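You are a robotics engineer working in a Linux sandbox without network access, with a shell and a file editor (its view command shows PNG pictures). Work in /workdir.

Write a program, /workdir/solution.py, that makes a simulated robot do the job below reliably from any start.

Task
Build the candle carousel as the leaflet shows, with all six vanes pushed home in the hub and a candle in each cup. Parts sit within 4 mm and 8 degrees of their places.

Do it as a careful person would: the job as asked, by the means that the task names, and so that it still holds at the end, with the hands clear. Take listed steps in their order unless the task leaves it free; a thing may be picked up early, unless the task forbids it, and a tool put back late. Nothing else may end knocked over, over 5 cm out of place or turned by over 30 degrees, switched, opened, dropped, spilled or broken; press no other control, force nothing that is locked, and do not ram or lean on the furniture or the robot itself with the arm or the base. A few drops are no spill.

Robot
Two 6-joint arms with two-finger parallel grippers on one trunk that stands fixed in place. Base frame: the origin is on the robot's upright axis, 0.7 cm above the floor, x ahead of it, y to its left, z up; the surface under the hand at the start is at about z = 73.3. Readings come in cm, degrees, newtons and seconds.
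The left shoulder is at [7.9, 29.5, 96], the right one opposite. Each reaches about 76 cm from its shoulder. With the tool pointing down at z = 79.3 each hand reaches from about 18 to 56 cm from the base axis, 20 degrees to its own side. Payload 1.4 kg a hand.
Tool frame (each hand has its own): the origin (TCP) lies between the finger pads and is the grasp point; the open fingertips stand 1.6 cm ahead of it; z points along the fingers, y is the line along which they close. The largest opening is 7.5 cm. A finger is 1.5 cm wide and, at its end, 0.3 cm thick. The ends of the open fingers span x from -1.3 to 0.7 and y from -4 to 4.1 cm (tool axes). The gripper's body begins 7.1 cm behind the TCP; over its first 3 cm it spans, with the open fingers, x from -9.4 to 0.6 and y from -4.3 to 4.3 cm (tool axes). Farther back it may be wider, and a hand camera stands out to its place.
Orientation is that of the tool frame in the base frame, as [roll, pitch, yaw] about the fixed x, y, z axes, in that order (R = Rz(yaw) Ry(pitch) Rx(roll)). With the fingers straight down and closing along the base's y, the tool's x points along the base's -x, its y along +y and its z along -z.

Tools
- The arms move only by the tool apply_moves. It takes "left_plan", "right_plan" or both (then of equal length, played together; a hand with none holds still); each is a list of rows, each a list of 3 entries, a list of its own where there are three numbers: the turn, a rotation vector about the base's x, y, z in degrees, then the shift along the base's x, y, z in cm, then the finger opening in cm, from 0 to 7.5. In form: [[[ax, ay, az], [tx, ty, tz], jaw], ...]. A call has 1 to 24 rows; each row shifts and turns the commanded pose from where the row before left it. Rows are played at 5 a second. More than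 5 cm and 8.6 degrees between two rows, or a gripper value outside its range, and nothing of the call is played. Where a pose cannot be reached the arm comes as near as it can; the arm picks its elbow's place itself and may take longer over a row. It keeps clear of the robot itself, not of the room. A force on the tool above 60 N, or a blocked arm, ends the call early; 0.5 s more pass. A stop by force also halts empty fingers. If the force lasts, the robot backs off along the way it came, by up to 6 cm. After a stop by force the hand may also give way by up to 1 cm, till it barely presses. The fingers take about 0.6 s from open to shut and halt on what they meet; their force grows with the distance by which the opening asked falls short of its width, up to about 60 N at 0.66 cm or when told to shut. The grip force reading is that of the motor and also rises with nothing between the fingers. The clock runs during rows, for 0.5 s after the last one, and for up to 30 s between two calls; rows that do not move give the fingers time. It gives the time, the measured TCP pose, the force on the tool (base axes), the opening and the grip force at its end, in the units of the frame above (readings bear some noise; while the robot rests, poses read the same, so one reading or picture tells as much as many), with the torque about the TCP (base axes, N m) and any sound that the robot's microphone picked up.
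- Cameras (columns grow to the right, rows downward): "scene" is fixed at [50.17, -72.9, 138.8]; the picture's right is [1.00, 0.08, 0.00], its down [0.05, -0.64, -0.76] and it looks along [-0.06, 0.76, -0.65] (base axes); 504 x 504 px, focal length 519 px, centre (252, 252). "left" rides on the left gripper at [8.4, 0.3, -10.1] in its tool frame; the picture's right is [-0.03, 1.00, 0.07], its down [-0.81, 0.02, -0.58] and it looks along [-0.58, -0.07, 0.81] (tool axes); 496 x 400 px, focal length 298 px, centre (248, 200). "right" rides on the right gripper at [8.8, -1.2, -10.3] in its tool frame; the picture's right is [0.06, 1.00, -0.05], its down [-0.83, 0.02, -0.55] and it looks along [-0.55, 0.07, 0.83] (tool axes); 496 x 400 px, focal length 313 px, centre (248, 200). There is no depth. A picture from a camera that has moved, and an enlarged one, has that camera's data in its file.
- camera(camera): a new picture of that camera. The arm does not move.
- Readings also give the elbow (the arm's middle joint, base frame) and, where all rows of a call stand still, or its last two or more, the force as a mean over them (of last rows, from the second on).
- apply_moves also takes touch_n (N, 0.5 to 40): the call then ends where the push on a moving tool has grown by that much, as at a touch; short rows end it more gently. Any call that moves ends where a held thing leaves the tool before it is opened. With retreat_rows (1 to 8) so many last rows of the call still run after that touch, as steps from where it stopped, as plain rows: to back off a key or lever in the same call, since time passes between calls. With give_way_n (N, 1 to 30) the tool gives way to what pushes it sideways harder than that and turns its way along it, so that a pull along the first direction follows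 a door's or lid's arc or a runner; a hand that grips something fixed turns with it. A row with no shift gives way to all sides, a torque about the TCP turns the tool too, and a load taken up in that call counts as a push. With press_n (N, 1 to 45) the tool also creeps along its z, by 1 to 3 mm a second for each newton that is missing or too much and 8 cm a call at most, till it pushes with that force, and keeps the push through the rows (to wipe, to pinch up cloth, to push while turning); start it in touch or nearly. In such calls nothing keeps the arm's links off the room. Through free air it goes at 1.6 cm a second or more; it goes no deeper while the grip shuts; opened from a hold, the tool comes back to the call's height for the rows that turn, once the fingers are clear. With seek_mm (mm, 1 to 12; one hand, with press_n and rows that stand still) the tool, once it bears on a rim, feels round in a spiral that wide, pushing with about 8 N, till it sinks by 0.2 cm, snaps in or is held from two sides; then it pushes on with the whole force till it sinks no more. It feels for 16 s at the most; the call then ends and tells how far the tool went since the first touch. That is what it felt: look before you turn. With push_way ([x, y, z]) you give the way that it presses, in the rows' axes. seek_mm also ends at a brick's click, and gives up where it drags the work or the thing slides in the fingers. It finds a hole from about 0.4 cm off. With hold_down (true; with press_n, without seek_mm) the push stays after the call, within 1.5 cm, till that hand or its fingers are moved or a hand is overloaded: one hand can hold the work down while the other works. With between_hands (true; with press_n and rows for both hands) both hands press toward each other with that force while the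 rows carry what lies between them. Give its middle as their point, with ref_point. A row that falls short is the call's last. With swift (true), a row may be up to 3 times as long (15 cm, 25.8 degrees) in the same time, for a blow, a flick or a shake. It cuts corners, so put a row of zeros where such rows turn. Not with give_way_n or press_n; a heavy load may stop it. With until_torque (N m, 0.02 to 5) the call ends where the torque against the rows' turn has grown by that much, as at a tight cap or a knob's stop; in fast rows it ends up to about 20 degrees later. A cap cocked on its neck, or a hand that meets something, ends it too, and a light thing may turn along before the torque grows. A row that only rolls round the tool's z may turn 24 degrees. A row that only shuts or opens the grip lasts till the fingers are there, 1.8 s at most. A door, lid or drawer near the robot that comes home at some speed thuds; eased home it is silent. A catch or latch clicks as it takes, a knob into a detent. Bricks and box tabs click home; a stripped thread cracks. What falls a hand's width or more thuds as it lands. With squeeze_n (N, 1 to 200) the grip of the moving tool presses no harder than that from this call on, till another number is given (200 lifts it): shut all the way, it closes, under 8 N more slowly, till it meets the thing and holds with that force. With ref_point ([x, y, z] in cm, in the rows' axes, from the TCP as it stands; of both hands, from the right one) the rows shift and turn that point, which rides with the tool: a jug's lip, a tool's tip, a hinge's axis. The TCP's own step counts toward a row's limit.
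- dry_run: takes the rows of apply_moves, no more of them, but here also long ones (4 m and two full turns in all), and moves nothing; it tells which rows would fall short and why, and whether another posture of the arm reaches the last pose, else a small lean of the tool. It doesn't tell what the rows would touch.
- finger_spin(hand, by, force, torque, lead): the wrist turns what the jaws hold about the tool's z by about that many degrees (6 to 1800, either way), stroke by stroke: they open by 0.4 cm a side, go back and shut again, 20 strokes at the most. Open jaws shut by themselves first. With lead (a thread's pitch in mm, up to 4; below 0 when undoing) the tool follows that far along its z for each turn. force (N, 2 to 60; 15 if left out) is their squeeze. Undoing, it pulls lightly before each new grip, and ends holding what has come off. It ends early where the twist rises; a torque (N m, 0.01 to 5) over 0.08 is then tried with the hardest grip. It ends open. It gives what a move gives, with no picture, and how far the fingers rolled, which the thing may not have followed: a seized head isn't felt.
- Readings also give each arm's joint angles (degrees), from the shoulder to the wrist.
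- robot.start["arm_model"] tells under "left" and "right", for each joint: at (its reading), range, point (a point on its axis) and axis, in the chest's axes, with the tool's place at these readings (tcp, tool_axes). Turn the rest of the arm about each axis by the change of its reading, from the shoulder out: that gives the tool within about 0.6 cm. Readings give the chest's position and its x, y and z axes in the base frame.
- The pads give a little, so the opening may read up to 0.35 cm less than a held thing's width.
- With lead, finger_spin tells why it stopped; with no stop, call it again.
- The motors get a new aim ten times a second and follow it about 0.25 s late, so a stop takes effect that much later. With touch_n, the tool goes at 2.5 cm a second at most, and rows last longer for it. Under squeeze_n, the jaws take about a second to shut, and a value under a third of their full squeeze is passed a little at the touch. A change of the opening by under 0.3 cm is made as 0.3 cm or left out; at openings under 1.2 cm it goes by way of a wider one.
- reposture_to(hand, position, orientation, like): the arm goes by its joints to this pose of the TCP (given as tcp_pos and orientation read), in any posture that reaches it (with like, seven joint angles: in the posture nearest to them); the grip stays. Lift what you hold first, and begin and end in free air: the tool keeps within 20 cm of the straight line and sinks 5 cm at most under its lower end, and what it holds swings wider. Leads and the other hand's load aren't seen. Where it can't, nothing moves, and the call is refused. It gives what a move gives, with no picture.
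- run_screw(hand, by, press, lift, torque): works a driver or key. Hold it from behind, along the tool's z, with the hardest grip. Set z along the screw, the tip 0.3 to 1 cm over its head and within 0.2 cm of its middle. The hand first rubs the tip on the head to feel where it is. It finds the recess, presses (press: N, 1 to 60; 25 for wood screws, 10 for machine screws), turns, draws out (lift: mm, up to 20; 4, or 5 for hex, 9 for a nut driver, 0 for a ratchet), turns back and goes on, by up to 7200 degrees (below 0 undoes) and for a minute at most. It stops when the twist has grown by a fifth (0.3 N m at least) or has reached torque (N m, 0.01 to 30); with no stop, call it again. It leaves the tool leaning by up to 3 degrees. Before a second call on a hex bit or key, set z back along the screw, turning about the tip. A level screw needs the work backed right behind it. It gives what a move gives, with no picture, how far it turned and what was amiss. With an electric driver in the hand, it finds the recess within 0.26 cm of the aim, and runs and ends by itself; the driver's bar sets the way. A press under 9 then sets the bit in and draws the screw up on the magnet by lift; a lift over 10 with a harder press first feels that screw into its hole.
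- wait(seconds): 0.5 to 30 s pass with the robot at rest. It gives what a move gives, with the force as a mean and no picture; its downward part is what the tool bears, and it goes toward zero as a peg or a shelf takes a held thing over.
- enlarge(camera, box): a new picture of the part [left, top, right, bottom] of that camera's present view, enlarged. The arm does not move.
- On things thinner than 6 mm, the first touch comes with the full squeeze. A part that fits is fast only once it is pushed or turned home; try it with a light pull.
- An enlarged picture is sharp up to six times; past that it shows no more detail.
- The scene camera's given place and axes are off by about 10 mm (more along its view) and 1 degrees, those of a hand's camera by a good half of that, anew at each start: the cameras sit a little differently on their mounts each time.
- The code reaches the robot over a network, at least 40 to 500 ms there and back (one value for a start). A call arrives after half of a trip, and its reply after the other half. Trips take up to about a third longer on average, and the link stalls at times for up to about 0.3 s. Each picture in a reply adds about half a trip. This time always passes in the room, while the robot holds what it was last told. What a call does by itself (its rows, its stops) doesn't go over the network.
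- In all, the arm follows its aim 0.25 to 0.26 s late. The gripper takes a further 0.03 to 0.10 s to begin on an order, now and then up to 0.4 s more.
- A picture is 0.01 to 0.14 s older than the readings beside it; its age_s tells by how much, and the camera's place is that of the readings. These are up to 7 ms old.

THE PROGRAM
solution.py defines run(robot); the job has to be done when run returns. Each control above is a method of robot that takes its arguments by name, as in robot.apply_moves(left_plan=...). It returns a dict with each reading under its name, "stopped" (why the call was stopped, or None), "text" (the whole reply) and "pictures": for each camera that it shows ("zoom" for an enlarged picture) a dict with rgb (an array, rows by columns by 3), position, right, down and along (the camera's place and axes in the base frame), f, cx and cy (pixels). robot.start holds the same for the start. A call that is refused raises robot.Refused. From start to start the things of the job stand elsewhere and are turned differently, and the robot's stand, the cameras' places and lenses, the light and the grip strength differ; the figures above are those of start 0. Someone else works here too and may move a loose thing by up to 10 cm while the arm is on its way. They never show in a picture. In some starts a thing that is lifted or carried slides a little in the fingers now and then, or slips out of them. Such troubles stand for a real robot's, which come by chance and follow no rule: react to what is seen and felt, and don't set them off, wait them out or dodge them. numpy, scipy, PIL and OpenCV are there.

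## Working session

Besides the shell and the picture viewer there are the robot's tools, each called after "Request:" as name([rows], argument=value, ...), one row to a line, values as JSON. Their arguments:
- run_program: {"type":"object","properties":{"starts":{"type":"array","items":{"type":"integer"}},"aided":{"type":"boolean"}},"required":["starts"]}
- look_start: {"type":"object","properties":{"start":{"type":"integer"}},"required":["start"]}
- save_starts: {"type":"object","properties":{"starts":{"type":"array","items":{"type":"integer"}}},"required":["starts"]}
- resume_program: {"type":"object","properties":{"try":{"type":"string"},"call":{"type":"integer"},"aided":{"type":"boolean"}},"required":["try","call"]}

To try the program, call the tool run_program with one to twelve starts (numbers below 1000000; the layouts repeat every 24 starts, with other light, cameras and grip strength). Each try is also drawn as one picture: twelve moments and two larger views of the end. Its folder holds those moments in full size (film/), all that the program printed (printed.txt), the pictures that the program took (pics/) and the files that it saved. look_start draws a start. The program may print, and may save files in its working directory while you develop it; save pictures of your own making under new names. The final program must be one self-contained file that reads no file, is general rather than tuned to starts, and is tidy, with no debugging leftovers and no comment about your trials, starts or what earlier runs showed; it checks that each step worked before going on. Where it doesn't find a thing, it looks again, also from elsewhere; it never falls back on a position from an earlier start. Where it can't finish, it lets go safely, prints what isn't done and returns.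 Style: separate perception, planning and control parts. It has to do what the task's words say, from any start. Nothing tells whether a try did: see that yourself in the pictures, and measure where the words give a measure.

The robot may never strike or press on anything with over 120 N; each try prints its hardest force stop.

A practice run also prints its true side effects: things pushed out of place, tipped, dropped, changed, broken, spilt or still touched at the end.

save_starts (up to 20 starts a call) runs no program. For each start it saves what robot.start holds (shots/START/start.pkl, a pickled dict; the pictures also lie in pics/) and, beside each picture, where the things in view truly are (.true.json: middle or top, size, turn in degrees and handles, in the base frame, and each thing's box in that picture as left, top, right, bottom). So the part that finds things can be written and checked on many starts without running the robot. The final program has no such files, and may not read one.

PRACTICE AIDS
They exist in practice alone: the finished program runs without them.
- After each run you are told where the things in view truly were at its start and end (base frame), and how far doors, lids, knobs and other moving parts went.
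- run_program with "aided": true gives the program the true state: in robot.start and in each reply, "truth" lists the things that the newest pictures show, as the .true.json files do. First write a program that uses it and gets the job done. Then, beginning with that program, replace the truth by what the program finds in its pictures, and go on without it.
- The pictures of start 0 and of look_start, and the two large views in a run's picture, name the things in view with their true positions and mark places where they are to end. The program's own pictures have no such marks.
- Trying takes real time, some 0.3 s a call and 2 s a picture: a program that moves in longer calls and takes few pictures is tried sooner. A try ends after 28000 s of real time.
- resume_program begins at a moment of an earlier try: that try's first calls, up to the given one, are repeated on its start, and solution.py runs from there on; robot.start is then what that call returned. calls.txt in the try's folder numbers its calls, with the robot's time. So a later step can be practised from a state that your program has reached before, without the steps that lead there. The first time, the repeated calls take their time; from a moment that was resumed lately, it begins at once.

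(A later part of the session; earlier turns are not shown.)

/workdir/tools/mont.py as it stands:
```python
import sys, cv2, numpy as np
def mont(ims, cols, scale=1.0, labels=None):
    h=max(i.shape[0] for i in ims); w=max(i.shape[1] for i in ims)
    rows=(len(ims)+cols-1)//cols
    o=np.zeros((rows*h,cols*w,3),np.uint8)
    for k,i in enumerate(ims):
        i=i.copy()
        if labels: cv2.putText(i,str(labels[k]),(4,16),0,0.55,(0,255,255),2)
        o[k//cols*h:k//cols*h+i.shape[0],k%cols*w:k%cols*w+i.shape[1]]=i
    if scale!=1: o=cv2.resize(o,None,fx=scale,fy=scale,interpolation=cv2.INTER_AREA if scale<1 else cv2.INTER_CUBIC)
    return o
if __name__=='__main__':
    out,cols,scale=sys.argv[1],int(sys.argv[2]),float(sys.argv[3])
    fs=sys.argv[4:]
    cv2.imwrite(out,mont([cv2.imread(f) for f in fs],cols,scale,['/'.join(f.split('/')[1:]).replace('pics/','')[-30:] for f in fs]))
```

Request:
run_program(starts=[1,2,3,5,6,8,9,10,18,20,22,23])

```text
start 1: the program ran to its end; ended at 1712 s after 1407 calls; force stops 0; side effects: none; picture: runs/033_start1/film.png
truly, at the start (base frame, cm): carousel turntable middle [60.9, 23.2, 84.4], turned 29.0 degrees; carousel post middle [63.0, 40.2, 83.5], turned 161.0 degrees; carousel post middle [62.7, 34.4, 83.5], turned 178.0 degrees; carousel bridge middle [41.1, 15.7, 75.6], turned 82.0 degrees; vane hub middle [49.0, 27.5, 77.4], turned -74.0 degrees; carousel vane middle [40.1, -14.2, 75.7], turned 113.0 degrees; carousel vane middle [50.7, -12.9, 76.9], turned -93.0 degrees; carousel vane middle [59.4, -13.3, 76.9], turned 87.0 degrees; carousel vane middle [40.1, -33.3, 75.9], turned -101.0 degrees; carousel vane middle [50.9, -25.9, 76.8], turned 81.0 degrees; carousel vane middle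 [59.3, -36.3, 75.5], turned -45.0 degrees; carousel candle middle [53.7, 38.9, 77.7], turned -66.0 degrees; carousel candle middle [42.0, 26.4, 77.7], turned 1.0 degrees; carousel candle middle [46.5, 33.0, 77.7], turned 36.0 degrees; carousel candle middle [66.5, 32.7, 77.7], turned -178.0 degrees
truly, at the end (base frame, cm): carousel turntable middle [54.6, 5.4, 86.5], turned 120.0 degrees; carousel post middle [54.9, 12.3, 83.6], turned 118.0 degrees; carousel post middle [54.2, -1.5, 83.6], turned 153.0 degrees; carousel bridge middle [54.6, 5.4, 90.9], turned 87.0 degrees; vane hub middle [54.6, 5.5, 96.1], turned -151.0 degrees; carousel vane middle [48.5, 2.1, 94.9], turned -151.0 degrees; carousel vane middle [60.6, 8.8, 95.0], turned 29.0 degrees; carousel vane middle [60.5, 1.9, 94.9], turned -31.0 degrees; carousel vane middle [54.5, -1.5, 94.9], turned -91.0 degrees; carousel vane middle [48.6, 9.0, 94.9], turned 149.0 degrees; carousel vane middle [54.7, 12.4, 94.8], turned 89.0 degrees; carousel candle middle [48.3, 0.7, 79.7], turned -121.0 degrees; carousel candle middle [60.2, 0.1, 79.7], turned -39.0 degrees; carousel candle middle [60.8, 10.1, 79.7], turned -5.0 degrees; carousel candle middle [48.8, 10.7, 79.7], turned 20.0 degrees
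Setback: the fingers did not close on the vane.
Setback: the vane has moved.
built

start 2: the program ran to its end; ended at 2200 s after 1566 calls; force stops 0; side effects: none; picture: runs/033_start2/film.png
truly, at the start (base frame, cm): carousel turntable middle [51.8, 9.0, 83.9], turned 110.0 degrees; carousel post middle [57.2, 29.4, 82.9], turned -25.0 degrees; carousel post middle [56.8, 23.5, 82.9], turned -11.0 degrees; carousel bridge middle [31.2, -19.1, 74.8], turned 84.0 degrees; vane hub middle [41.9, 13.5, 76.7], turned -58.0 degrees; carousel vane middle [28.8, 6.2, 74.1], turned 80.0 degrees; carousel vane middle [43.7, -25.2, 76.1], turned -94.0 degrees; carousel vane middle [52.6, -25.8, 76.1], turned -94.0 degrees; carousel vane middle [33.0, -43.1, 74.8], turned -59.0 degrees; carousel vane middle [43.7, -43.4, 74.8], turned -113.0 degrees; carousel vane middle [51.7, -40.3, 76.1], turned -94.0 degrees; carousel candle middle [54.4, 19.5, 77.0], turned 55.0 degrees; carousel candle middle [40.7, 32.1, 77.0], turned -82.0 degrees; carousel candle middle [54.1, 32.9, 77.0], turned 163.0 degrees; carousel candle middle [42.6, 20.3, 77.0], turned 84.0 degrees; carousel project board middle [44.9, -6.3, 74.6], turned -94.0 degrees
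truly, at the end (base frame, cm): carousel turntable middle [47.7, -6.4, 86.0], turned -85.0 degrees; carousel post middle [47.3, -13.6, 83.0], turned -34.0 degrees; carousel post middle [48.2, 0.8, 83.0], turned -37.0 degrees; carousel bridge middle [47.7, -6.4, 90.6], turned 86.0 degrees; vane hub middle [47.7, -6.4, 95.9], turned -87.0 degrees; carousel vane middle [48.0, -13.6, 94.8], turned -87.0 degrees; carousel vane middle [53.7, -2.5, 94.8], turned 33.0 degrees; carousel vane middle [54.1, -9.7, 94.8], turned -27.0 degrees; carousel vane middle [47.3, 0.8, 94.6], turned 93.0 degrees; carousel vane middle [41.3, -3.1, 94.7], turned 153.0 degrees; carousel vane middle [41.7, -10.3, 94.7], turned -147.0 degrees; carousel candle middle [42.0, -0.8, 79.0], turned -34.0 degrees; carousel candle middle [54.3, -1.6, 79.0], turned -115.0 degrees; carousel candle middle [41.3, -11.2, 79.0], turned 129.0 degrees; carousel candle middle [53.6, -12.0, 79.0], turned 67.0 degrees
Setback: the bridge is not home.
Setback: a move can't be made (it would fall short).
Setback: the fingers do not get to the vane.
Setback: the right arm was stopped on its way.
built

start 3: the program ran to its end; ended at 1973 s after 1401 calls; force stops 0; side effects: none; picture: runs/033_start3/film.png
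truly, at the start (base frame, cm): carousel turntable middle [60.7, 11.9, 83.8], turned -176.0 degrees; carousel post middle [65.2, 28.5, 82.8], turned 91.0 degrees; carousel post middle [64.7, 22.9, 82.8], turned 97.0 degrees; carousel bridge middle [42.4, 2.6, 75.2], turned 85.0 degrees; vane hub middle [49.6, 15.1, 76.9], turned 6.0 degrees; carousel vane middle [36.3, -12.7, 74.5], turned 88.0 degrees; carousel vane middle [51.2, -22.7, 76.4], turned -95.0 degrees; carousel vane middle [62.3, -22.4, 75.9], turned 17.0 degrees; carousel vane middle [37.2, -41.1, 75.2], turned -52.0 degrees; carousel vane middle [50.0, -36.3, 76.4], turned -95.0 degrees; carousel vane middle [58.4, -37.1, 76.4], turned -95.0 degrees; carousel candle middle [49.8, 21.9, 77.2], turned 120.0 degrees; carousel candle middle [44.0, 27.1, 77.2], turned -139.0 degrees; carousel candle middle [68.6, 17.2, 77.2], turned -167.0 degrees; carousel candle middle [42.9, 32.3, 77.2], turned 0.0 degrees; carousel project board middle [52.8, -4.9, 75.0], turned -95.0 degrees
truly, at the end (base frame, cm): carousel turntable middle [54.3, -4.3, 85.7], turned -40.0 degrees; carousel post middle [53.7, -11.1, 82.9], turned 74.0 degrees; carousel post middle [54.9, 2.4, 82.9], turned 66.0 degrees; carousel bridge middle [54.3, -4.3, 90.1], turned 85.0 degrees; vane hub middle [54.3, -4.3, 95.1], turned -90.0 degrees; carousel vane middle [54.3, 2.4, 94.0], turned 90.0 degrees; carousel vane middle [60.2, -0.9, 94.0], turned 30.0 degrees; carousel vane middle [60.2, -7.7, 94.0], turned -30.0 degrees; carousel vane middle [48.5, -1.0, 94.0], turned 150.0 degrees; carousel vane middle [54.3, -11.1, 94.0], turned -90.0 degrees; carousel vane middle [48.5, -7.7, 94.0], turned -150.0 degrees; carousel candle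 middle [48.1, -8.7, 79.2], turned 64.0 degrees; carousel candle middle [59.7, -9.7, 79.1], turned -163.0 degrees; carousel candle middle [48.9, 1.0, 79.1], turned 129.0 degrees; carousel candle middle [60.6, 0.0, 79.1], turned -35.0 degrees
Setback: the hub is not where it was.
built

start 5: the program ran to its end; ended at 1645 s after 1445 calls; force stops 0; side effects: none; picture: runs/033_start5/film.png
truly, at the start (base frame, cm): carousel turntable middle [46.9, 18.3, 85.4], turned -168.0 degrees; carousel post middle [49.3, 36.3, 84.4], turned -168.0 degrees; carousel post middle [49.7, 30.4, 84.4], turned -115.0 degrees; carousel bridge middle [30.1, 4.9, 76.4], turned 94.0 degrees; vane hub middle [35.2, 18.2, 78.3], turned 178.0 degrees; carousel vane middle [29.7, -17.2, 76.5], turned -84.0 degrees; carousel vane middle [25.2, -3.4, 75.7], turned 83.0 degrees; carousel vane middle [49.0, -16.7, 76.5], turned 107.0 degrees; carousel vane middle [31.6, -32.0, 76.6], turned -60.0 degrees; carousel vane middle [39.5, -36.1, 76.5], turned -84.0 degrees; carousel vane middle [52.6, -35.9, 77.5], turned -92.0 degrees; carousel candle middle [29.5, 42.0, 77.7], turned 107.0 degrees; carousel candle middle [52.3, 38.3, 78.6], turned -155.0 degrees; carousel candle middle [27.3, 15.8, 78.6], turned -37.0 degrees; carousel candle middle [53.9, 28.1, 78.6], turned -73.0 degrees; carousel project board middle [41.8, -0.2, 76.2], turned -86.0 degrees
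truly, at the end (base frame, cm): carousel turntable middle [44.7, -0.1, 87.5], turned -30.0 degrees; carousel post middle [44.2, 7.0, 84.5], turned 167.0 degrees; carousel post middle [45.1, -7.1, 84.5], turned -113.0 degrees; carousel bridge middle [44.6, -0.1, 92.0], turned 94.0 degrees; vane hub middle [44.7, -0.1, 97.3], turned 89.0 degrees; carousel vane middle [50.9, 3.3, 96.2], turned 29.0 degrees; carousel vane middle [50.8, -3.8, 96.1], turned -31.0 degrees; carousel vane middle [44.8, 6.9, 96.1], turned 89.0 degrees; carousel vane middle [38.6, 3.5, 96.1], turned 149.0 degrees; carousel vane middle [38.5, -3.5, 96.0], turned -151.0 degrees; carousel vane middle [44.5, -7.2, 96.1], turned -91.0 degrees; carousel candle middle [50.4, 5.5, 80.5], turned 54.0 degrees; carousel candle middle [38.2, 4.6, 80.5], turned -25.0 degrees; carousel candle middle [51.1, -4.7, 80.5], turned -75.0 degrees; carousel candle middle [39.0, -5.6, 80.6], turned -116.0 degrees
built

start 6: the program ran to its end; ended at 1940 s after 1504 calls; force stops 0; side effects: none; picture: runs/033_start6/film.png
truly, at the start (base frame, cm): carousel turntable middle [49.7, 17.4, 83.4], turned 115.0 degrees; carousel post middle [52.8, 35.0, 82.4], turned 153.0 degrees; carousel post middle [53.2, 29.3, 82.4], turned -142.0 degrees; carousel bridge middle [35.8, 2.5, 74.6], turned 95.0 degrees; vane hub middle [39.5, 21.5, 76.4], turned 143.0 degrees; carousel vane middle [58.4, -17.5, 75.3], turned -8.0 degrees; carousel vane middle [42.6, -18.1, 74.8], turned 133.0 degrees; carousel vane middle [30.8, -13.2, 73.9], turned -81.0 degrees; carousel vane middle [35.1, -32.2, 74.7], turned 137.0 degrees; carousel vane middle [51.2, -30.5, 74.7], turned 90.0 degrees;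 carousel vane middle [59.6, -38.6, 74.7], turned 141.0 degrees; carousel candle middle [33.8, 36.1, 76.7], turned -134.0 degrees; carousel candle middle [35.1, 41.2, 75.8], turned -11.0 degrees; carousel candle middle [55.0, 37.2, 76.7], turned 113.0 degrees; carousel candle middle [43.6, 39.2, 76.7], turned 111.0 degrees
truly, at the end (base frame, cm): carousel turntable middle [48.4, -0.2, 85.4], turned -147.0 degrees; carousel post middle [47.9, 6.6, 82.5], turned 130.0 degrees; carousel post middle [48.8, -7.2, 82.5], turned -160.0 degrees; carousel bridge middle [48.3, -0.3, 89.8], turned 94.0 degrees; vane hub middle [48.4, -0.3, 94.9], turned 90.0 degrees; carousel vane middle [54.3, 3.2, 93.9], turned 31.0 degrees; carousel vane middle [54.4, -3.7, 93.9], turned -30.0 degrees; carousel vane middle [48.4, -7.2, 93.4], turned -90.0 degrees; carousel vane middle [48.3, 6.6, 93.7], turned 90.0 degrees; carousel vane middle [42.5, -3.8, 93.8], turned -150.0 degrees; carousel vane middle [42.4, 3.1, 93.8], turned 150.0 degrees; carousel candle middle [54.5, -4.9, 78.6], turned 179.0 degrees; carousel candle middle [42.7, -5.6, 78.6], turned -72.0 degrees; carousel candle middle [42.1, 4.3, 78.6], turned -105.0 degrees; carousel candle middle [54.0, 5.1, 78.6], turned 81.0 degrees
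Setback: the fingers do not get to the vane.
Setback: the fingers do not get to the vane.
Setback: the fingers do not get to the vane.
Setback: the hub is not where it was.
built

start 8: the program ran to its end; ended at 1593 s after 1359 calls; force stops 0; side effects: none; picture: runs/033_start8/film.png
truly, at the start (base frame, cm): carousel turntable middle [55.9, 17.8, 84.8], turned 150.0 degrees; carousel post middle [55.4, 35.7, 83.8], turned 3.0 degrees; carousel post middle [55.7, 29.9, 83.8], turned 92.0 degrees; carousel bridge middle [32.6, -6.5, 75.6], turned 94.0 degrees; vane hub middle [41.2, 14.1, 77.8], turned 130.0 degrees; carousel vane middle [40.5, -19.0, 77.2], turned -86.0 degrees; carousel vane middle [49.2, -18.4, 77.2], turned -86.0 degrees; carousel vane middle [66.2, -32.8, 75.2], turned -84.0 degrees; carousel vane middle [39.2, -33.2, 76.9], turned -152.0 degrees; carousel vane middle [50.1, -32.4, 77.2], turned -86.0 degrees; carousel vane middle [57.2, -34.8, 76.0], turned 111.0 degrees; carousel candle middle [30.6, 14.5, 77.2], turned -14.0 degrees; carousel candle middle [37.6, 36.1, 78.0], turned 2.0 degrees; carousel candle middle [57.4, 27.1, 78.0], turned 97.0 degrees; carousel candle middle [50.5, 24.3, 78.0], turned -164.0 degrees; carousel project board middle [48.0, -0.1, 75.8], turned -86.0 degrees
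truly, at the end (base frame, cm): carousel turntable middle [50.4, 0.3, 86.8], turned -179.0 degrees; carousel post middle [50.0, 7.2, 83.9], turned -18.0 degrees; carousel post middle [50.7, -6.7, 83.9], turned 76.0 degrees; carousel bridge middle [50.4, 0.2, 91.2], turned 93.0 degrees; vane hub middle [50.4, 0.3, 96.4], turned 90.0 degrees; carousel vane middle [56.4, -3.2, 95.3], turned -30.0 degrees; carousel vane middle [56.4, 3.8, 95.3], turned 30.0 degrees; carousel vane middle [50.4, 7.2, 95.2], turned 90.0 degrees; carousel vane middle [50.3, -6.6, 95.2], turned -90.0 degrees; carousel vane middle [44.3, -3.1, 95.3], turned -150.0 degrees; carousel vane middle [44.4, 3.8, 95.2], turned 150.0 degrees; carousel candle middle [56.6, -4.5, 80.0], turned -53.0 degrees; carousel candle middle [56.1, 5.6, 80.0], turned -20.0 degrees; carousel candle middle [44.2, 5.0, 80.0], turned -11.0 degrees; carousel candle middle [44.7, -5.0, 80.0], turned 166.0 degrees
Setback: there is no way to grasp a vane.
built

start 9: the program ran to its end; ended at 1795 s after 1482 calls; force stops 0; side effects: none; picture: runs/033_start9/film.png
truly, at the start (base frame, cm): carousel turntable middle [44.4, 26.1, 83.7], turned -163.0 degrees; carousel post middle [49.0, 45.3, 82.7], turned -128.0 degrees; carousel post middle [48.9, 39.3, 82.7], turned 133.0 degrees; carousel bridge middle [25.4, -1.8, 74.6], turned -90.0 degrees; vane hub middle [35.2, 29.3, 76.5], turned 167.0 degrees; carousel vane middle [32.6, -10.9, 74.6], turned -81.0 degrees; carousel vane middle [38.4, -11.1, 75.9], turned 93.0 degrees; carousel vane middle [47.3, -10.0, 75.9], turned -91.0 degrees; carousel vane middle [25.2, -23.9, 75.1], turned 179.0 degrees; carousel vane middle [39.7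, -23.0, 75.7], turned 65.0 degrees; carousel vane middle [49.4, -20.9, 75.4], turned 56.0 degrees; carousel candle middle [34.7, 41.3, 76.8], turned -52.0 degrees; carousel candle middle [24.9, 46.5, 76.8], turned -40.0 degrees; carousel candle middle [31.1, 47.3, 76.8], turned -124.0 degrees; carousel candle middle [42.6, 34.9, 76.8], turned 156.0 degrees; carousel base middle [41.6, 9.0, 75.7], turned -91.0 degrees
truly, at the end (base frame, cm): carousel turntable middle [41.2, 8.2, 85.8], turned -32.0 degrees; carousel post middle [41.2, 1.0, 82.8], turned 142.0 degrees; carousel post middle [41.2, 15.3, 82.8], turned 112.0 degrees; carousel bridge middle [41.2, 8.2, 90.3], turned 90.0 degrees; vane hub middle [41.2, 8.2, 95.7], turned 88.0 degrees; carousel vane middle [47.3, 4.4, 94.6], turned -32.0 degrees; carousel vane middle [41.0, 1.1, 94.5], turned -92.0 degrees; carousel vane middle [47.5, 11.6, 94.6], turned 28.0 degrees; carousel vane middle [34.9, 4.8, 94.5], turned -152.0 degrees; carousel vane middle [35.1, 12.0, 94.5], turned 148.0 degrees; carousel vane middle [41.4, 15.3, 94.4], turned 89.0 degrees; carousel candle middle [35.0, 3.1, 78.8], turned -131.0 degrees; carousel candle middle [47.3, 13.4, 78.8], turned -86.0 degrees; carousel candle middle [47.3, 3.1, 78.8], turned 176.0 degrees; carousel candle middle [35.0, 13.4, 78.7], turned 115.0 degrees
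Setback: the bridge is not where it was.
Setback: the vane is not where it was.
built

start 10: the program ran to its end; ended at 1717 s after 1375 calls; force stops 0; side effects: none; picture: runs/033_start10/film.png
truly, at the start (base frame, cm): carousel turntable middle [55.8, 18.5, 84.6], turned 74.0 degrees; carousel post middle [61.7, 36.7, 83.6], turned -116.0 degrees; carousel post middle [61.2, 30.8, 83.6], turned -103.0 degrees; carousel bridge middle [34.7, 14.2, 75.5], turned -79.0 degrees; vane hub middle [47.6, 16.9, 77.4], turned -171.0 degrees; carousel vane middle [38.4, -16.7, 76.8], turned -95.0 degrees; carousel vane middle [31.7, -9.6, 74.8], turned -90.0 degrees; carousel vane middle [54.5, -22.9, 75.5], turned -27.0 degrees; carousel vane middle [34.7, -30.5, 75.5], turned 115.0 degrees; carousel vane middle [46.1, -31.7, 76.8], turned -95.0 degrees; carousel vane middle [56.6, -35.2, 75.5], turned 4.0 degrees; carousel candle middle [48.3, 36.2, 77.7], turned 149.0 degrees; carousel candle middle [61.0, 26.8, 77.7], turned -39.0 degrees; carousel candle middle [40.1, 26.3, 77.7], turned 162.0 degrees; carousel candle middle [56.3, 41.3, 77.7], turned 122.0 degrees
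truly, at the end (base frame, cm): carousel turntable middle [51.6, 1.5, 86.6], turned -156.0 degrees; carousel post middle [52.1, 8.6, 83.7], turned -140.0 degrees; carousel post middle [51.1, -5.7, 83.7], turned -125.0 degrees; carousel bridge middle [51.6, 1.5, 91.2], turned -94.0 degrees; vane hub middle [51.6, 1.5, 96.5], turned 150.0 degrees; carousel vane middle [57.8, 5.1, 95.2], turned 30.0 degrees; carousel vane middle [51.7, -5.6, 95.2], turned -90.0 degrees; carousel vane middle [57.8, -2.0, 95.1], turned -30.0 degrees; carousel vane middle [45.4, 5.0, 95.3], turned 150.0 degrees; carousel vane middle [45.5, -2.1, 95.2], turned -150.0 degrees; carousel vane middle [51.6, 8.6, 95.3], turned 90.0 degrees; carousel candle middle [58.1, 6.1, 79.7], turned 117.0 degrees; carousel candle middle [45.9, 7.0, 79.7], turned -104.0 degrees; carousel candle middle [57.4, -4.1, 79.6], turned 126.0 degrees; carousel candle middle [45.1, -3.2, 79.7], turned 41.0 degrees
built

start 18: the program ran to its end; ended at 1153 s after 962 calls; force stops 0; side effects: none; picture: runs/033_start18/film.png
truly, at the start (base frame, cm): carousel turntable middle [57.0, 24.2, 83.3], turned 60.0 degrees; carousel post middle [59.7, 41.4, 82.3], turned 82.0 degrees; carousel post middle [59.7, 35.9, 82.3], turned 70.0 degrees; carousel bridge middle [37.2, 21.8, 74.9], turned -101.0 degrees; vane hub middle [47.9, 20.7, 76.6], turned -175.0 degrees; carousel vane middle [34.1, 3.4, 74.4], turned 129.0 degrees; carousel vane middle [34.9, -20.9, 74.2], turned 82.0 degrees; carousel vane middle [52.9, -14.5, 74.9], turned 174.0 degrees; carousel vane middle [42.4, -22.0, 76.1], turned 82.0 degrees; carousel vane middle [50.9, -24.8, 76.1], turned 81.0 degrees; carousel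 vane middle [58.9, -23.4, 76.1], turned -90.0 degrees; carousel candle middle [35.6, 50.5, 76.0], turned 42.0 degrees; carousel candle middle [54.1, 45.6, 76.8], turned -75.0 degrees; carousel candle middle [54.0, 50.0, 76.0], turned -7.0 degrees; carousel candle middle [45.9, 44.7, 76.8], turned 170.0 degrees; carousel project board middle [50.5, 7.6, 74.7], turned -90.0 degrees
truly, at the end (base frame, cm): carousel turntable middle [55.4, 8.4, 85.2], turned 35.0 degrees; carousel post middle [55.2, 15.0, 82.4], turned 44.0 degrees; carousel post middle [55.5, 1.7, 82.4], turned 68.0 degrees; carousel bridge middle [55.4, 8.4, 89.5], turned -89.0 degrees; vane hub middle [42.0, 9.1, 76.0], turned -45.0 degrees; carousel vane middle [33.9, 3.4, 74.4], turned 127.0 degrees; carousel vane middle [34.8, -20.9, 74.2], turned 83.0 degrees; carousel vane middle [52.9, -14.5, 74.9], turned 174.0 degrees; carousel vane middle [42.4, -22.0, 76.1], turned 82.0 degrees; carousel vane middle [50.9, -24.8, 76.1], turned 81.0 degrees; carousel vane middle [58.9, -23.4, 76.1], turned -90.0 degrees; carousel candle middle [61.0, 13.3, 78.7], turned -33.0 degrees; carousel candle middle [49.5, 13.1, 78.7], turned -71.0 degrees; carousel candle middle [49.7, 3.4, 78.7], turned -94.0 degrees; carousel candle middle [61.2, 3.7, 78.7], turned -180.0 degrees
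Setback: the hub or its seat is not where it should be.
Setback: the hub has moved.
Setback: the fingers do not get to the candle.
Setback: the candle has moved.
Setback: a move can't be made (it would fall short).
Setback: a move can't be made (it would fall short).
Setback: a move can't be made (it would fall short).
Setback: a move can't be made (it would fall short).
Setback: a move can't be made (it would fall short).
Setback: a move can't be made (it would fall short).
Setback: a move can't be made (it would fall short).
Setback: a move can't be made (it would fall short).
['candle', 'bridge', 'hub', 'vane', 'vane', 'vane', 'vane', 'vane', 'vane']

start 20: the program ran to its end; ended at 1925 s after 1501 calls; force stops 0; side effects: none; picture: runs/033_start20/film.png
truly, at the start (base frame, cm): carousel turntable middle [52.5, 22.9, 85.5], turned -135.0 degrees; carousel post middle [55.9, 41.7, 84.5], turned -76.0 degrees; carousel post middle [56.4, 35.8, 84.5], turned -12.0 degrees; carousel bridge middle [30.4, 31.3, 76.2], turned -76.0 degrees; vane hub middle [39.0, 23.5, 78.3], turned -142.0 degrees; carousel vane middle [54.7, -14.3, 77.4], turned -21.0 degrees; carousel vane middle [34.2, 14.1, 76.4], turned 179.0 degrees; carousel vane middle [63.7, -10.4, 76.5], turned 113.0 degrees; carousel vane middle [38.6, -33.7, 76.5], turned 113.0 degrees; carousel vane middle [53.2, -28.6, 76.5], turned -89.0 degrees; carousel vane middle [61.0, -35.1, 76.4], turned -67.0 degrees; carousel candle middle [33.5, 5.9, 78.6], turned 170.0 degrees; carousel candle middle [40.9, 33.2, 78.6], turned -17.0 degrees; carousel candle middle [60.7, 41.1, 78.6], turned -125.0 degrees; carousel candle middle [59.7, 27.9, 78.6], turned 106.0 degrees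; carousel project board middle [48.6, 4.8, 76.2], turned -86.0 degrees
truly, at the end (base frame, cm): carousel turntable middle [51.2, 5.1, 87.6], turned 0.0 degrees; carousel post middle [50.7, 12.2, 84.6], turned -79.0 degrees; carousel post middle [51.8, -2.1, 84.6], turned -35.0 degrees; carousel bridge middle [51.2, 5.1, 92.2], turned -86.0 degrees; vane hub middle [51.2, 5.2, 97.5], turned 151.0 degrees; carousel vane middle [57.3, 8.8, 96.3], turned 31.0 degrees; carousel vane middle [45.1, 1.5, 96.2], turned -149.0 degrees; carousel vane middle [51.1, 12.3, 96.2], turned 91.0 degrees; carousel vane middle [57.5, 1.7, 96.3], turned -29.0 degrees; carousel vane middle [51.3, -2.0, 96.3], turned -89.0 degrees; carousel vane middle [45.0, 8.6, 96.2], turned 151.0 degrees; carousel candle middle [57.8, 0.4, 80.6], turned 164.0 degrees; carousel candle middle [45.5, -0.6, 80.6], turned -44.0 degrees; carousel candle middle [44.7, 9.7, 80.6], turned -118.0 degrees; carousel candle middle [57.0, 10.7, 80.6], turned 87.0 degrees
Setback: the bridge has moved.
Setback: the vane is not where it was.
Setback: the fingers do not get to the vane.
Setback: the hub is not where it was.
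built

start 22: the program ran to its end; ended at 1566 s after 1341 calls; force stops 0; side effects: none; picture: runs/033_start22/film.png
truly, at the start (base frame, cm): carousel turntable middle [65.7, 22.0, 83.3], turned 38.0 degrees; carousel post middle [67.2, 36.4, 82.4], turned 147.0 degrees; carousel post middle [66.6, 30.7, 82.4], turned -147.0 degrees; carousel bridge middle [42.7, 11.3, 74.6], turned -90.0 degrees; vane hub middle [52.8, 16.2, 76.4], turned 70.0 degrees; carousel vane middle [40.0, -13.2, 75.0], turned -32.0 degrees; carousel vane middle [52.2, -15.6, 75.9], turned -96.0 degrees; carousel vane middle [60.8, -16.5, 75.9], turned -96.0 degrees; carousel vane middle [38.7, -35.3, 74.6], turned -144.0 degrees; carousel vane middle [50.8, -29.5, 75.9], turned -96.0 degrees; carousel vane middle [62.6, -29.4, 74.6], turned -103.0 degrees; carousel candle middle [50.8, 32.5, 76.7], turned -121.0 degrees; carousel candle middle [47.8, 41.1, 76.7], turned 155.0 degrees; carousel candle middle [49.3, 23.8, 76.7], turned 131.0 degrees; carousel candle middle [52.7, 35.5, 76.7], turned -125.0 degrees; carousel project board middle [54.1, 2.6, 74.4], turned -96.0 degrees
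truly, at the end (base frame, cm): carousel turntable middle [56.8, 2.4, 85.4], turned 134.0 degrees; carousel post middle [57.5, 9.2, 82.5], turned 131.0 degrees; carousel post middle [56.0, -4.5, 82.5], turned -166.0 degrees; carousel bridge middle [56.7, 2.4, 89.8], turned -96.0 degrees; vane hub middle [56.8, 2.4, 94.9], turned 30.0 degrees; carousel vane middle [50.9, 5.8, 93.7], turned 150.0 degrees; carousel vane middle [62.8, 5.8, 93.8], turned 30.0 degrees; carousel vane middle [62.7, -1.1, 93.7], turned -30.0 degrees; carousel vane middle [50.8, -1.0, 93.7], turned -150.0 degrees; carousel vane middle [56.7, -4.5, 93.7], turned -90.0 degrees; carousel vane middle [56.9, 9.2, 93.8], turned 89.0 degrees; carousel candle middle [51.3, 8.0, 78.6], turned -153.0 degrees; carousel candle middle [63.2, 6.7, 78.6], turned 98.0 degrees; carousel candle middle [62.1, -3.3, 78.6], turned 116.0 degrees; carousel candle middle [50.3, -1.9, 78.8], turned 165.0 degrees
built

start 23: the program ran to its end; ended at 2098 s after 1412 calls; force stops 0; side effects: none; picture: runs/033_start23/film.png
truly, at the start (base frame, cm): carousel turntable middle [51.6, 26.4, 85.3], turned -53.0 degrees; carousel post middle [52.0, 44.7, 84.3], turned -11.0 degrees; carousel post middle [52.0, 38.7, 84.3], turned -15.0 degrees; carousel bridge middle [26.3, 21.4, 76.1], turned -96.0 degrees; vane hub middle [39.6, 26.0, 78.1], turned 20.0 degrees; carousel vane middle [31.4, -13.5, 76.4], turned 6.0 degrees; carousel vane middle [42.3, -8.9, 77.6], turned 99.0 degrees; carousel vane middle [51.1, -10.3, 77.6], turned -90.0 degrees; carousel vane middle [33.4, -26.2, 77.6], turned -62.0 degrees; carousel vane middle [42.2, -24.7, 77.6], turned -90.0 degrees; carousel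 vane middle [50.9, -26.4, 77.6], turned -53.0 degrees; carousel candle middle [27.3, 39.5, 78.4], turned -107.0 degrees; carousel candle middle [56.5, 33.4, 78.4], turned -39.0 degrees; carousel candle middle [26.7, 51.4, 77.5], turned 153.0 degrees; carousel candle middle [55.5, 45.4, 78.4], turned -26.0 degrees; carousel project board middle [42.2, 8.5, 76.1], turned -90.0 degrees
truly, at the end (base frame, cm): carousel turntable middle [45.0, 8.8, 87.4], turned 38.0 degrees; carousel post middle [45.0, 16.0, 84.4], turned -32.0 degrees; carousel post middle [44.9, 1.7, 84.4], turned -80.0 degrees; carousel bridge middle [45.0, 8.8, 91.9], turned -91.0 degrees; vane hub middle [45.1, 8.8, 97.2], turned -90.0 degrees; carousel vane middle [45.0, 15.9, 96.0], turned 90.0 degrees; carousel vane middle [51.2, 5.3, 96.1], turned -30.0 degrees; carousel vane middle [51.2, 12.4, 96.1], turned 30.0 degrees; carousel vane middle [38.9, 12.3, 96.0], turned 150.0 degrees; carousel vane middle [45.1, 1.7, 96.0], turned -90.0 degrees; carousel vane middle [38.9, 5.2, 96.1], turned -150.0 degrees; carousel candle middle [51.1, 13.9, 80.4], turned -159.0 degrees; carousel candle middle [38.7, 3.8, 80.4], turned -43.0 degrees; carousel candle middle [51.0, 3.7, 80.4], turned 50.0 degrees; carousel candle middle [38.8, 14.1, 80.4], turned 71.0 degrees
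Setback: the fingers do not get to the candle.
Setback: a move can't be made (it would fall short).
built
```

```bash
cd /workdir && cp -r src src_033 && ls && wc -l src/*.py && cat /tmp/mocks.out | tail -40; cat tools/sm.sh tools/lg.sh tools/ov.sh tools/mk.sh
```

```text
build
exp
pics
runs
shots
solution.py
src
src_030
src_032
src_033
start0
tools
v
   197 src/a_geom.py
   134 src/b_shapes.py
   132 src/c_kit.py
    86 src/d_view.py
   140 src/e_fit.py
   107 src/f_belief.py
   157 src/g_world.py
   330 src/h_eyes.py
   141 src/i_plan.py
   401 src/i_tasks.py
   133 src/j_drive.py
   661 src/k_job.py
  2619 total
027_start2/ 1 built 1 rows 5347 pics 342 
027_start3/ 1 built 1 rows 5226 pics 343 
027_start5/ 1 built 1 rows 5673 pics 335 
027_start6/ 1 built 1 rows 5424 pics 343 
027_start8/ 1 built 1 rows 5223 pics 333 
027_start9/ 1 built 1 rows 5066 pics 334 
027_start10/ 1 built 1 rows 5371 pics 343 
030_start13/ 1 built 1 rows 5135 pics 335 
030_start14/ 1 built 1 rows 5286 pics 340 
032_start0/ 1 built 1 rows 4986 pics 333 
030_start16/ 1 built 1 rows 5335 pics 347 
032_start11/ 1 built 1 rows 5212 pics 342 
032_start12/ 1 built 1 rows 5232 pics 332 
032_start17/ 1 built 1 rows 5297 pics 343 
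032_start19/ 1 built 1 rows 5145 pics 335 
032_start21/ 1 built 1 rows 5089 pics 334 
032_start22/ 1 built 1 rows 5233 pics 343 
#!/bin/bash
# usage: sm.sh run from to : one line per step
awk -v a=${2:-0} -v b=${3:-99999} '$1>=a && $1<=b' /workdir/runs/$1/log.txt | grep -E "\* [a-z]+ (pushed|released)|TROUBLE|TAKE|CHECKPOINT before|grip 0 |RESULT|FORGET|TEXT" | sed -E 's/^([0-9]+) [0-9]+s +/\1 /; s/\[.(step|take_stock).*//; s/ +/ /g; s/\[ /[/g; s/ \]/]/g; s/^[0-9]+ \* [a-z]+ pushed ([0-9]+) \[([-0-9.]+) .*/\1N:\2/; s/\] \[.*/]/; s/^[0-9]+ \* [a-z]+ released/rel/; s/^([0-9]+) CHECKPOINT before ([a-z]+).*/--\1 \2/; s/cost [0-9.]+ //; s/ (yaw -?[0-9]+) .*/ \1/; s/^[0-9]+ grip 0 ([0-9.]+) .*/g\1/; s/TAKE (.)[a-z]+ /\1:/; s/\.[0-9]+([] ].*tilt)/\1/; s/\.[0-9]+([] ].*tilt)/\1/; s/ tilt / t/; s/ yaw / y/' | tr '\n' ';' | sed 's/--/\n/g' | cut -c1-420; echo
#!/bin/bash
# usage: lg.sh run from to [regex-exclude]   compact log between call numbers
awk -v a=$2 -v b=$3 '$1>=a && $1<=b' /workdir/runs/$1/log.txt | sed -E 's/^([0-9]+) [0-9]+s +/\1 /; s/ base \[[^]]*\] F.*//; s/ +/ /g; s/\[ /[/g; s/ \]/]/g; s/ err \[.*//' | grep -vE "${4:-^$}" | cut -c1-170
#!/bin/bash
# usage: ov.sh run cols scale call... -> /tmp/m.png
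r=$1; c=$2; s=$3; shift 3; fs=""; for n in "$@"; do fs="$fs $(ls /workdir/runs/$r/o/$(printf %04d $n)_*.jpg | head -1)"; done
python /workdir/tools/mont.py /tmp/m.png $c $s $fs
#!/bin/bash
# usage: mk.sh watchdog_seconds experiment.py  -> dev solution.py
cd /workdir; mkdir -p build; f=build/sol_$(date +%H%M%S).py
cat src/*.py tools/dev.py $2 > $f; python -m py_compile $f || exit 1
(echo "WATCH=$1"; cat tools/watchdog.py; cat <<F
import os,sys,types
os.environ['OMP_NUM_THREADS']=os.environ['OPENBLAS_NUM_THREADS']='1'
m=types.ModuleType('sol'); sys.modules['sol']=m
exec(compile(open('/workdir/$f').read(),'/workdir/$f','exec'),m.__dict__)
run=m.devrun
F
) > solution.py
cp $f build/last.py
```

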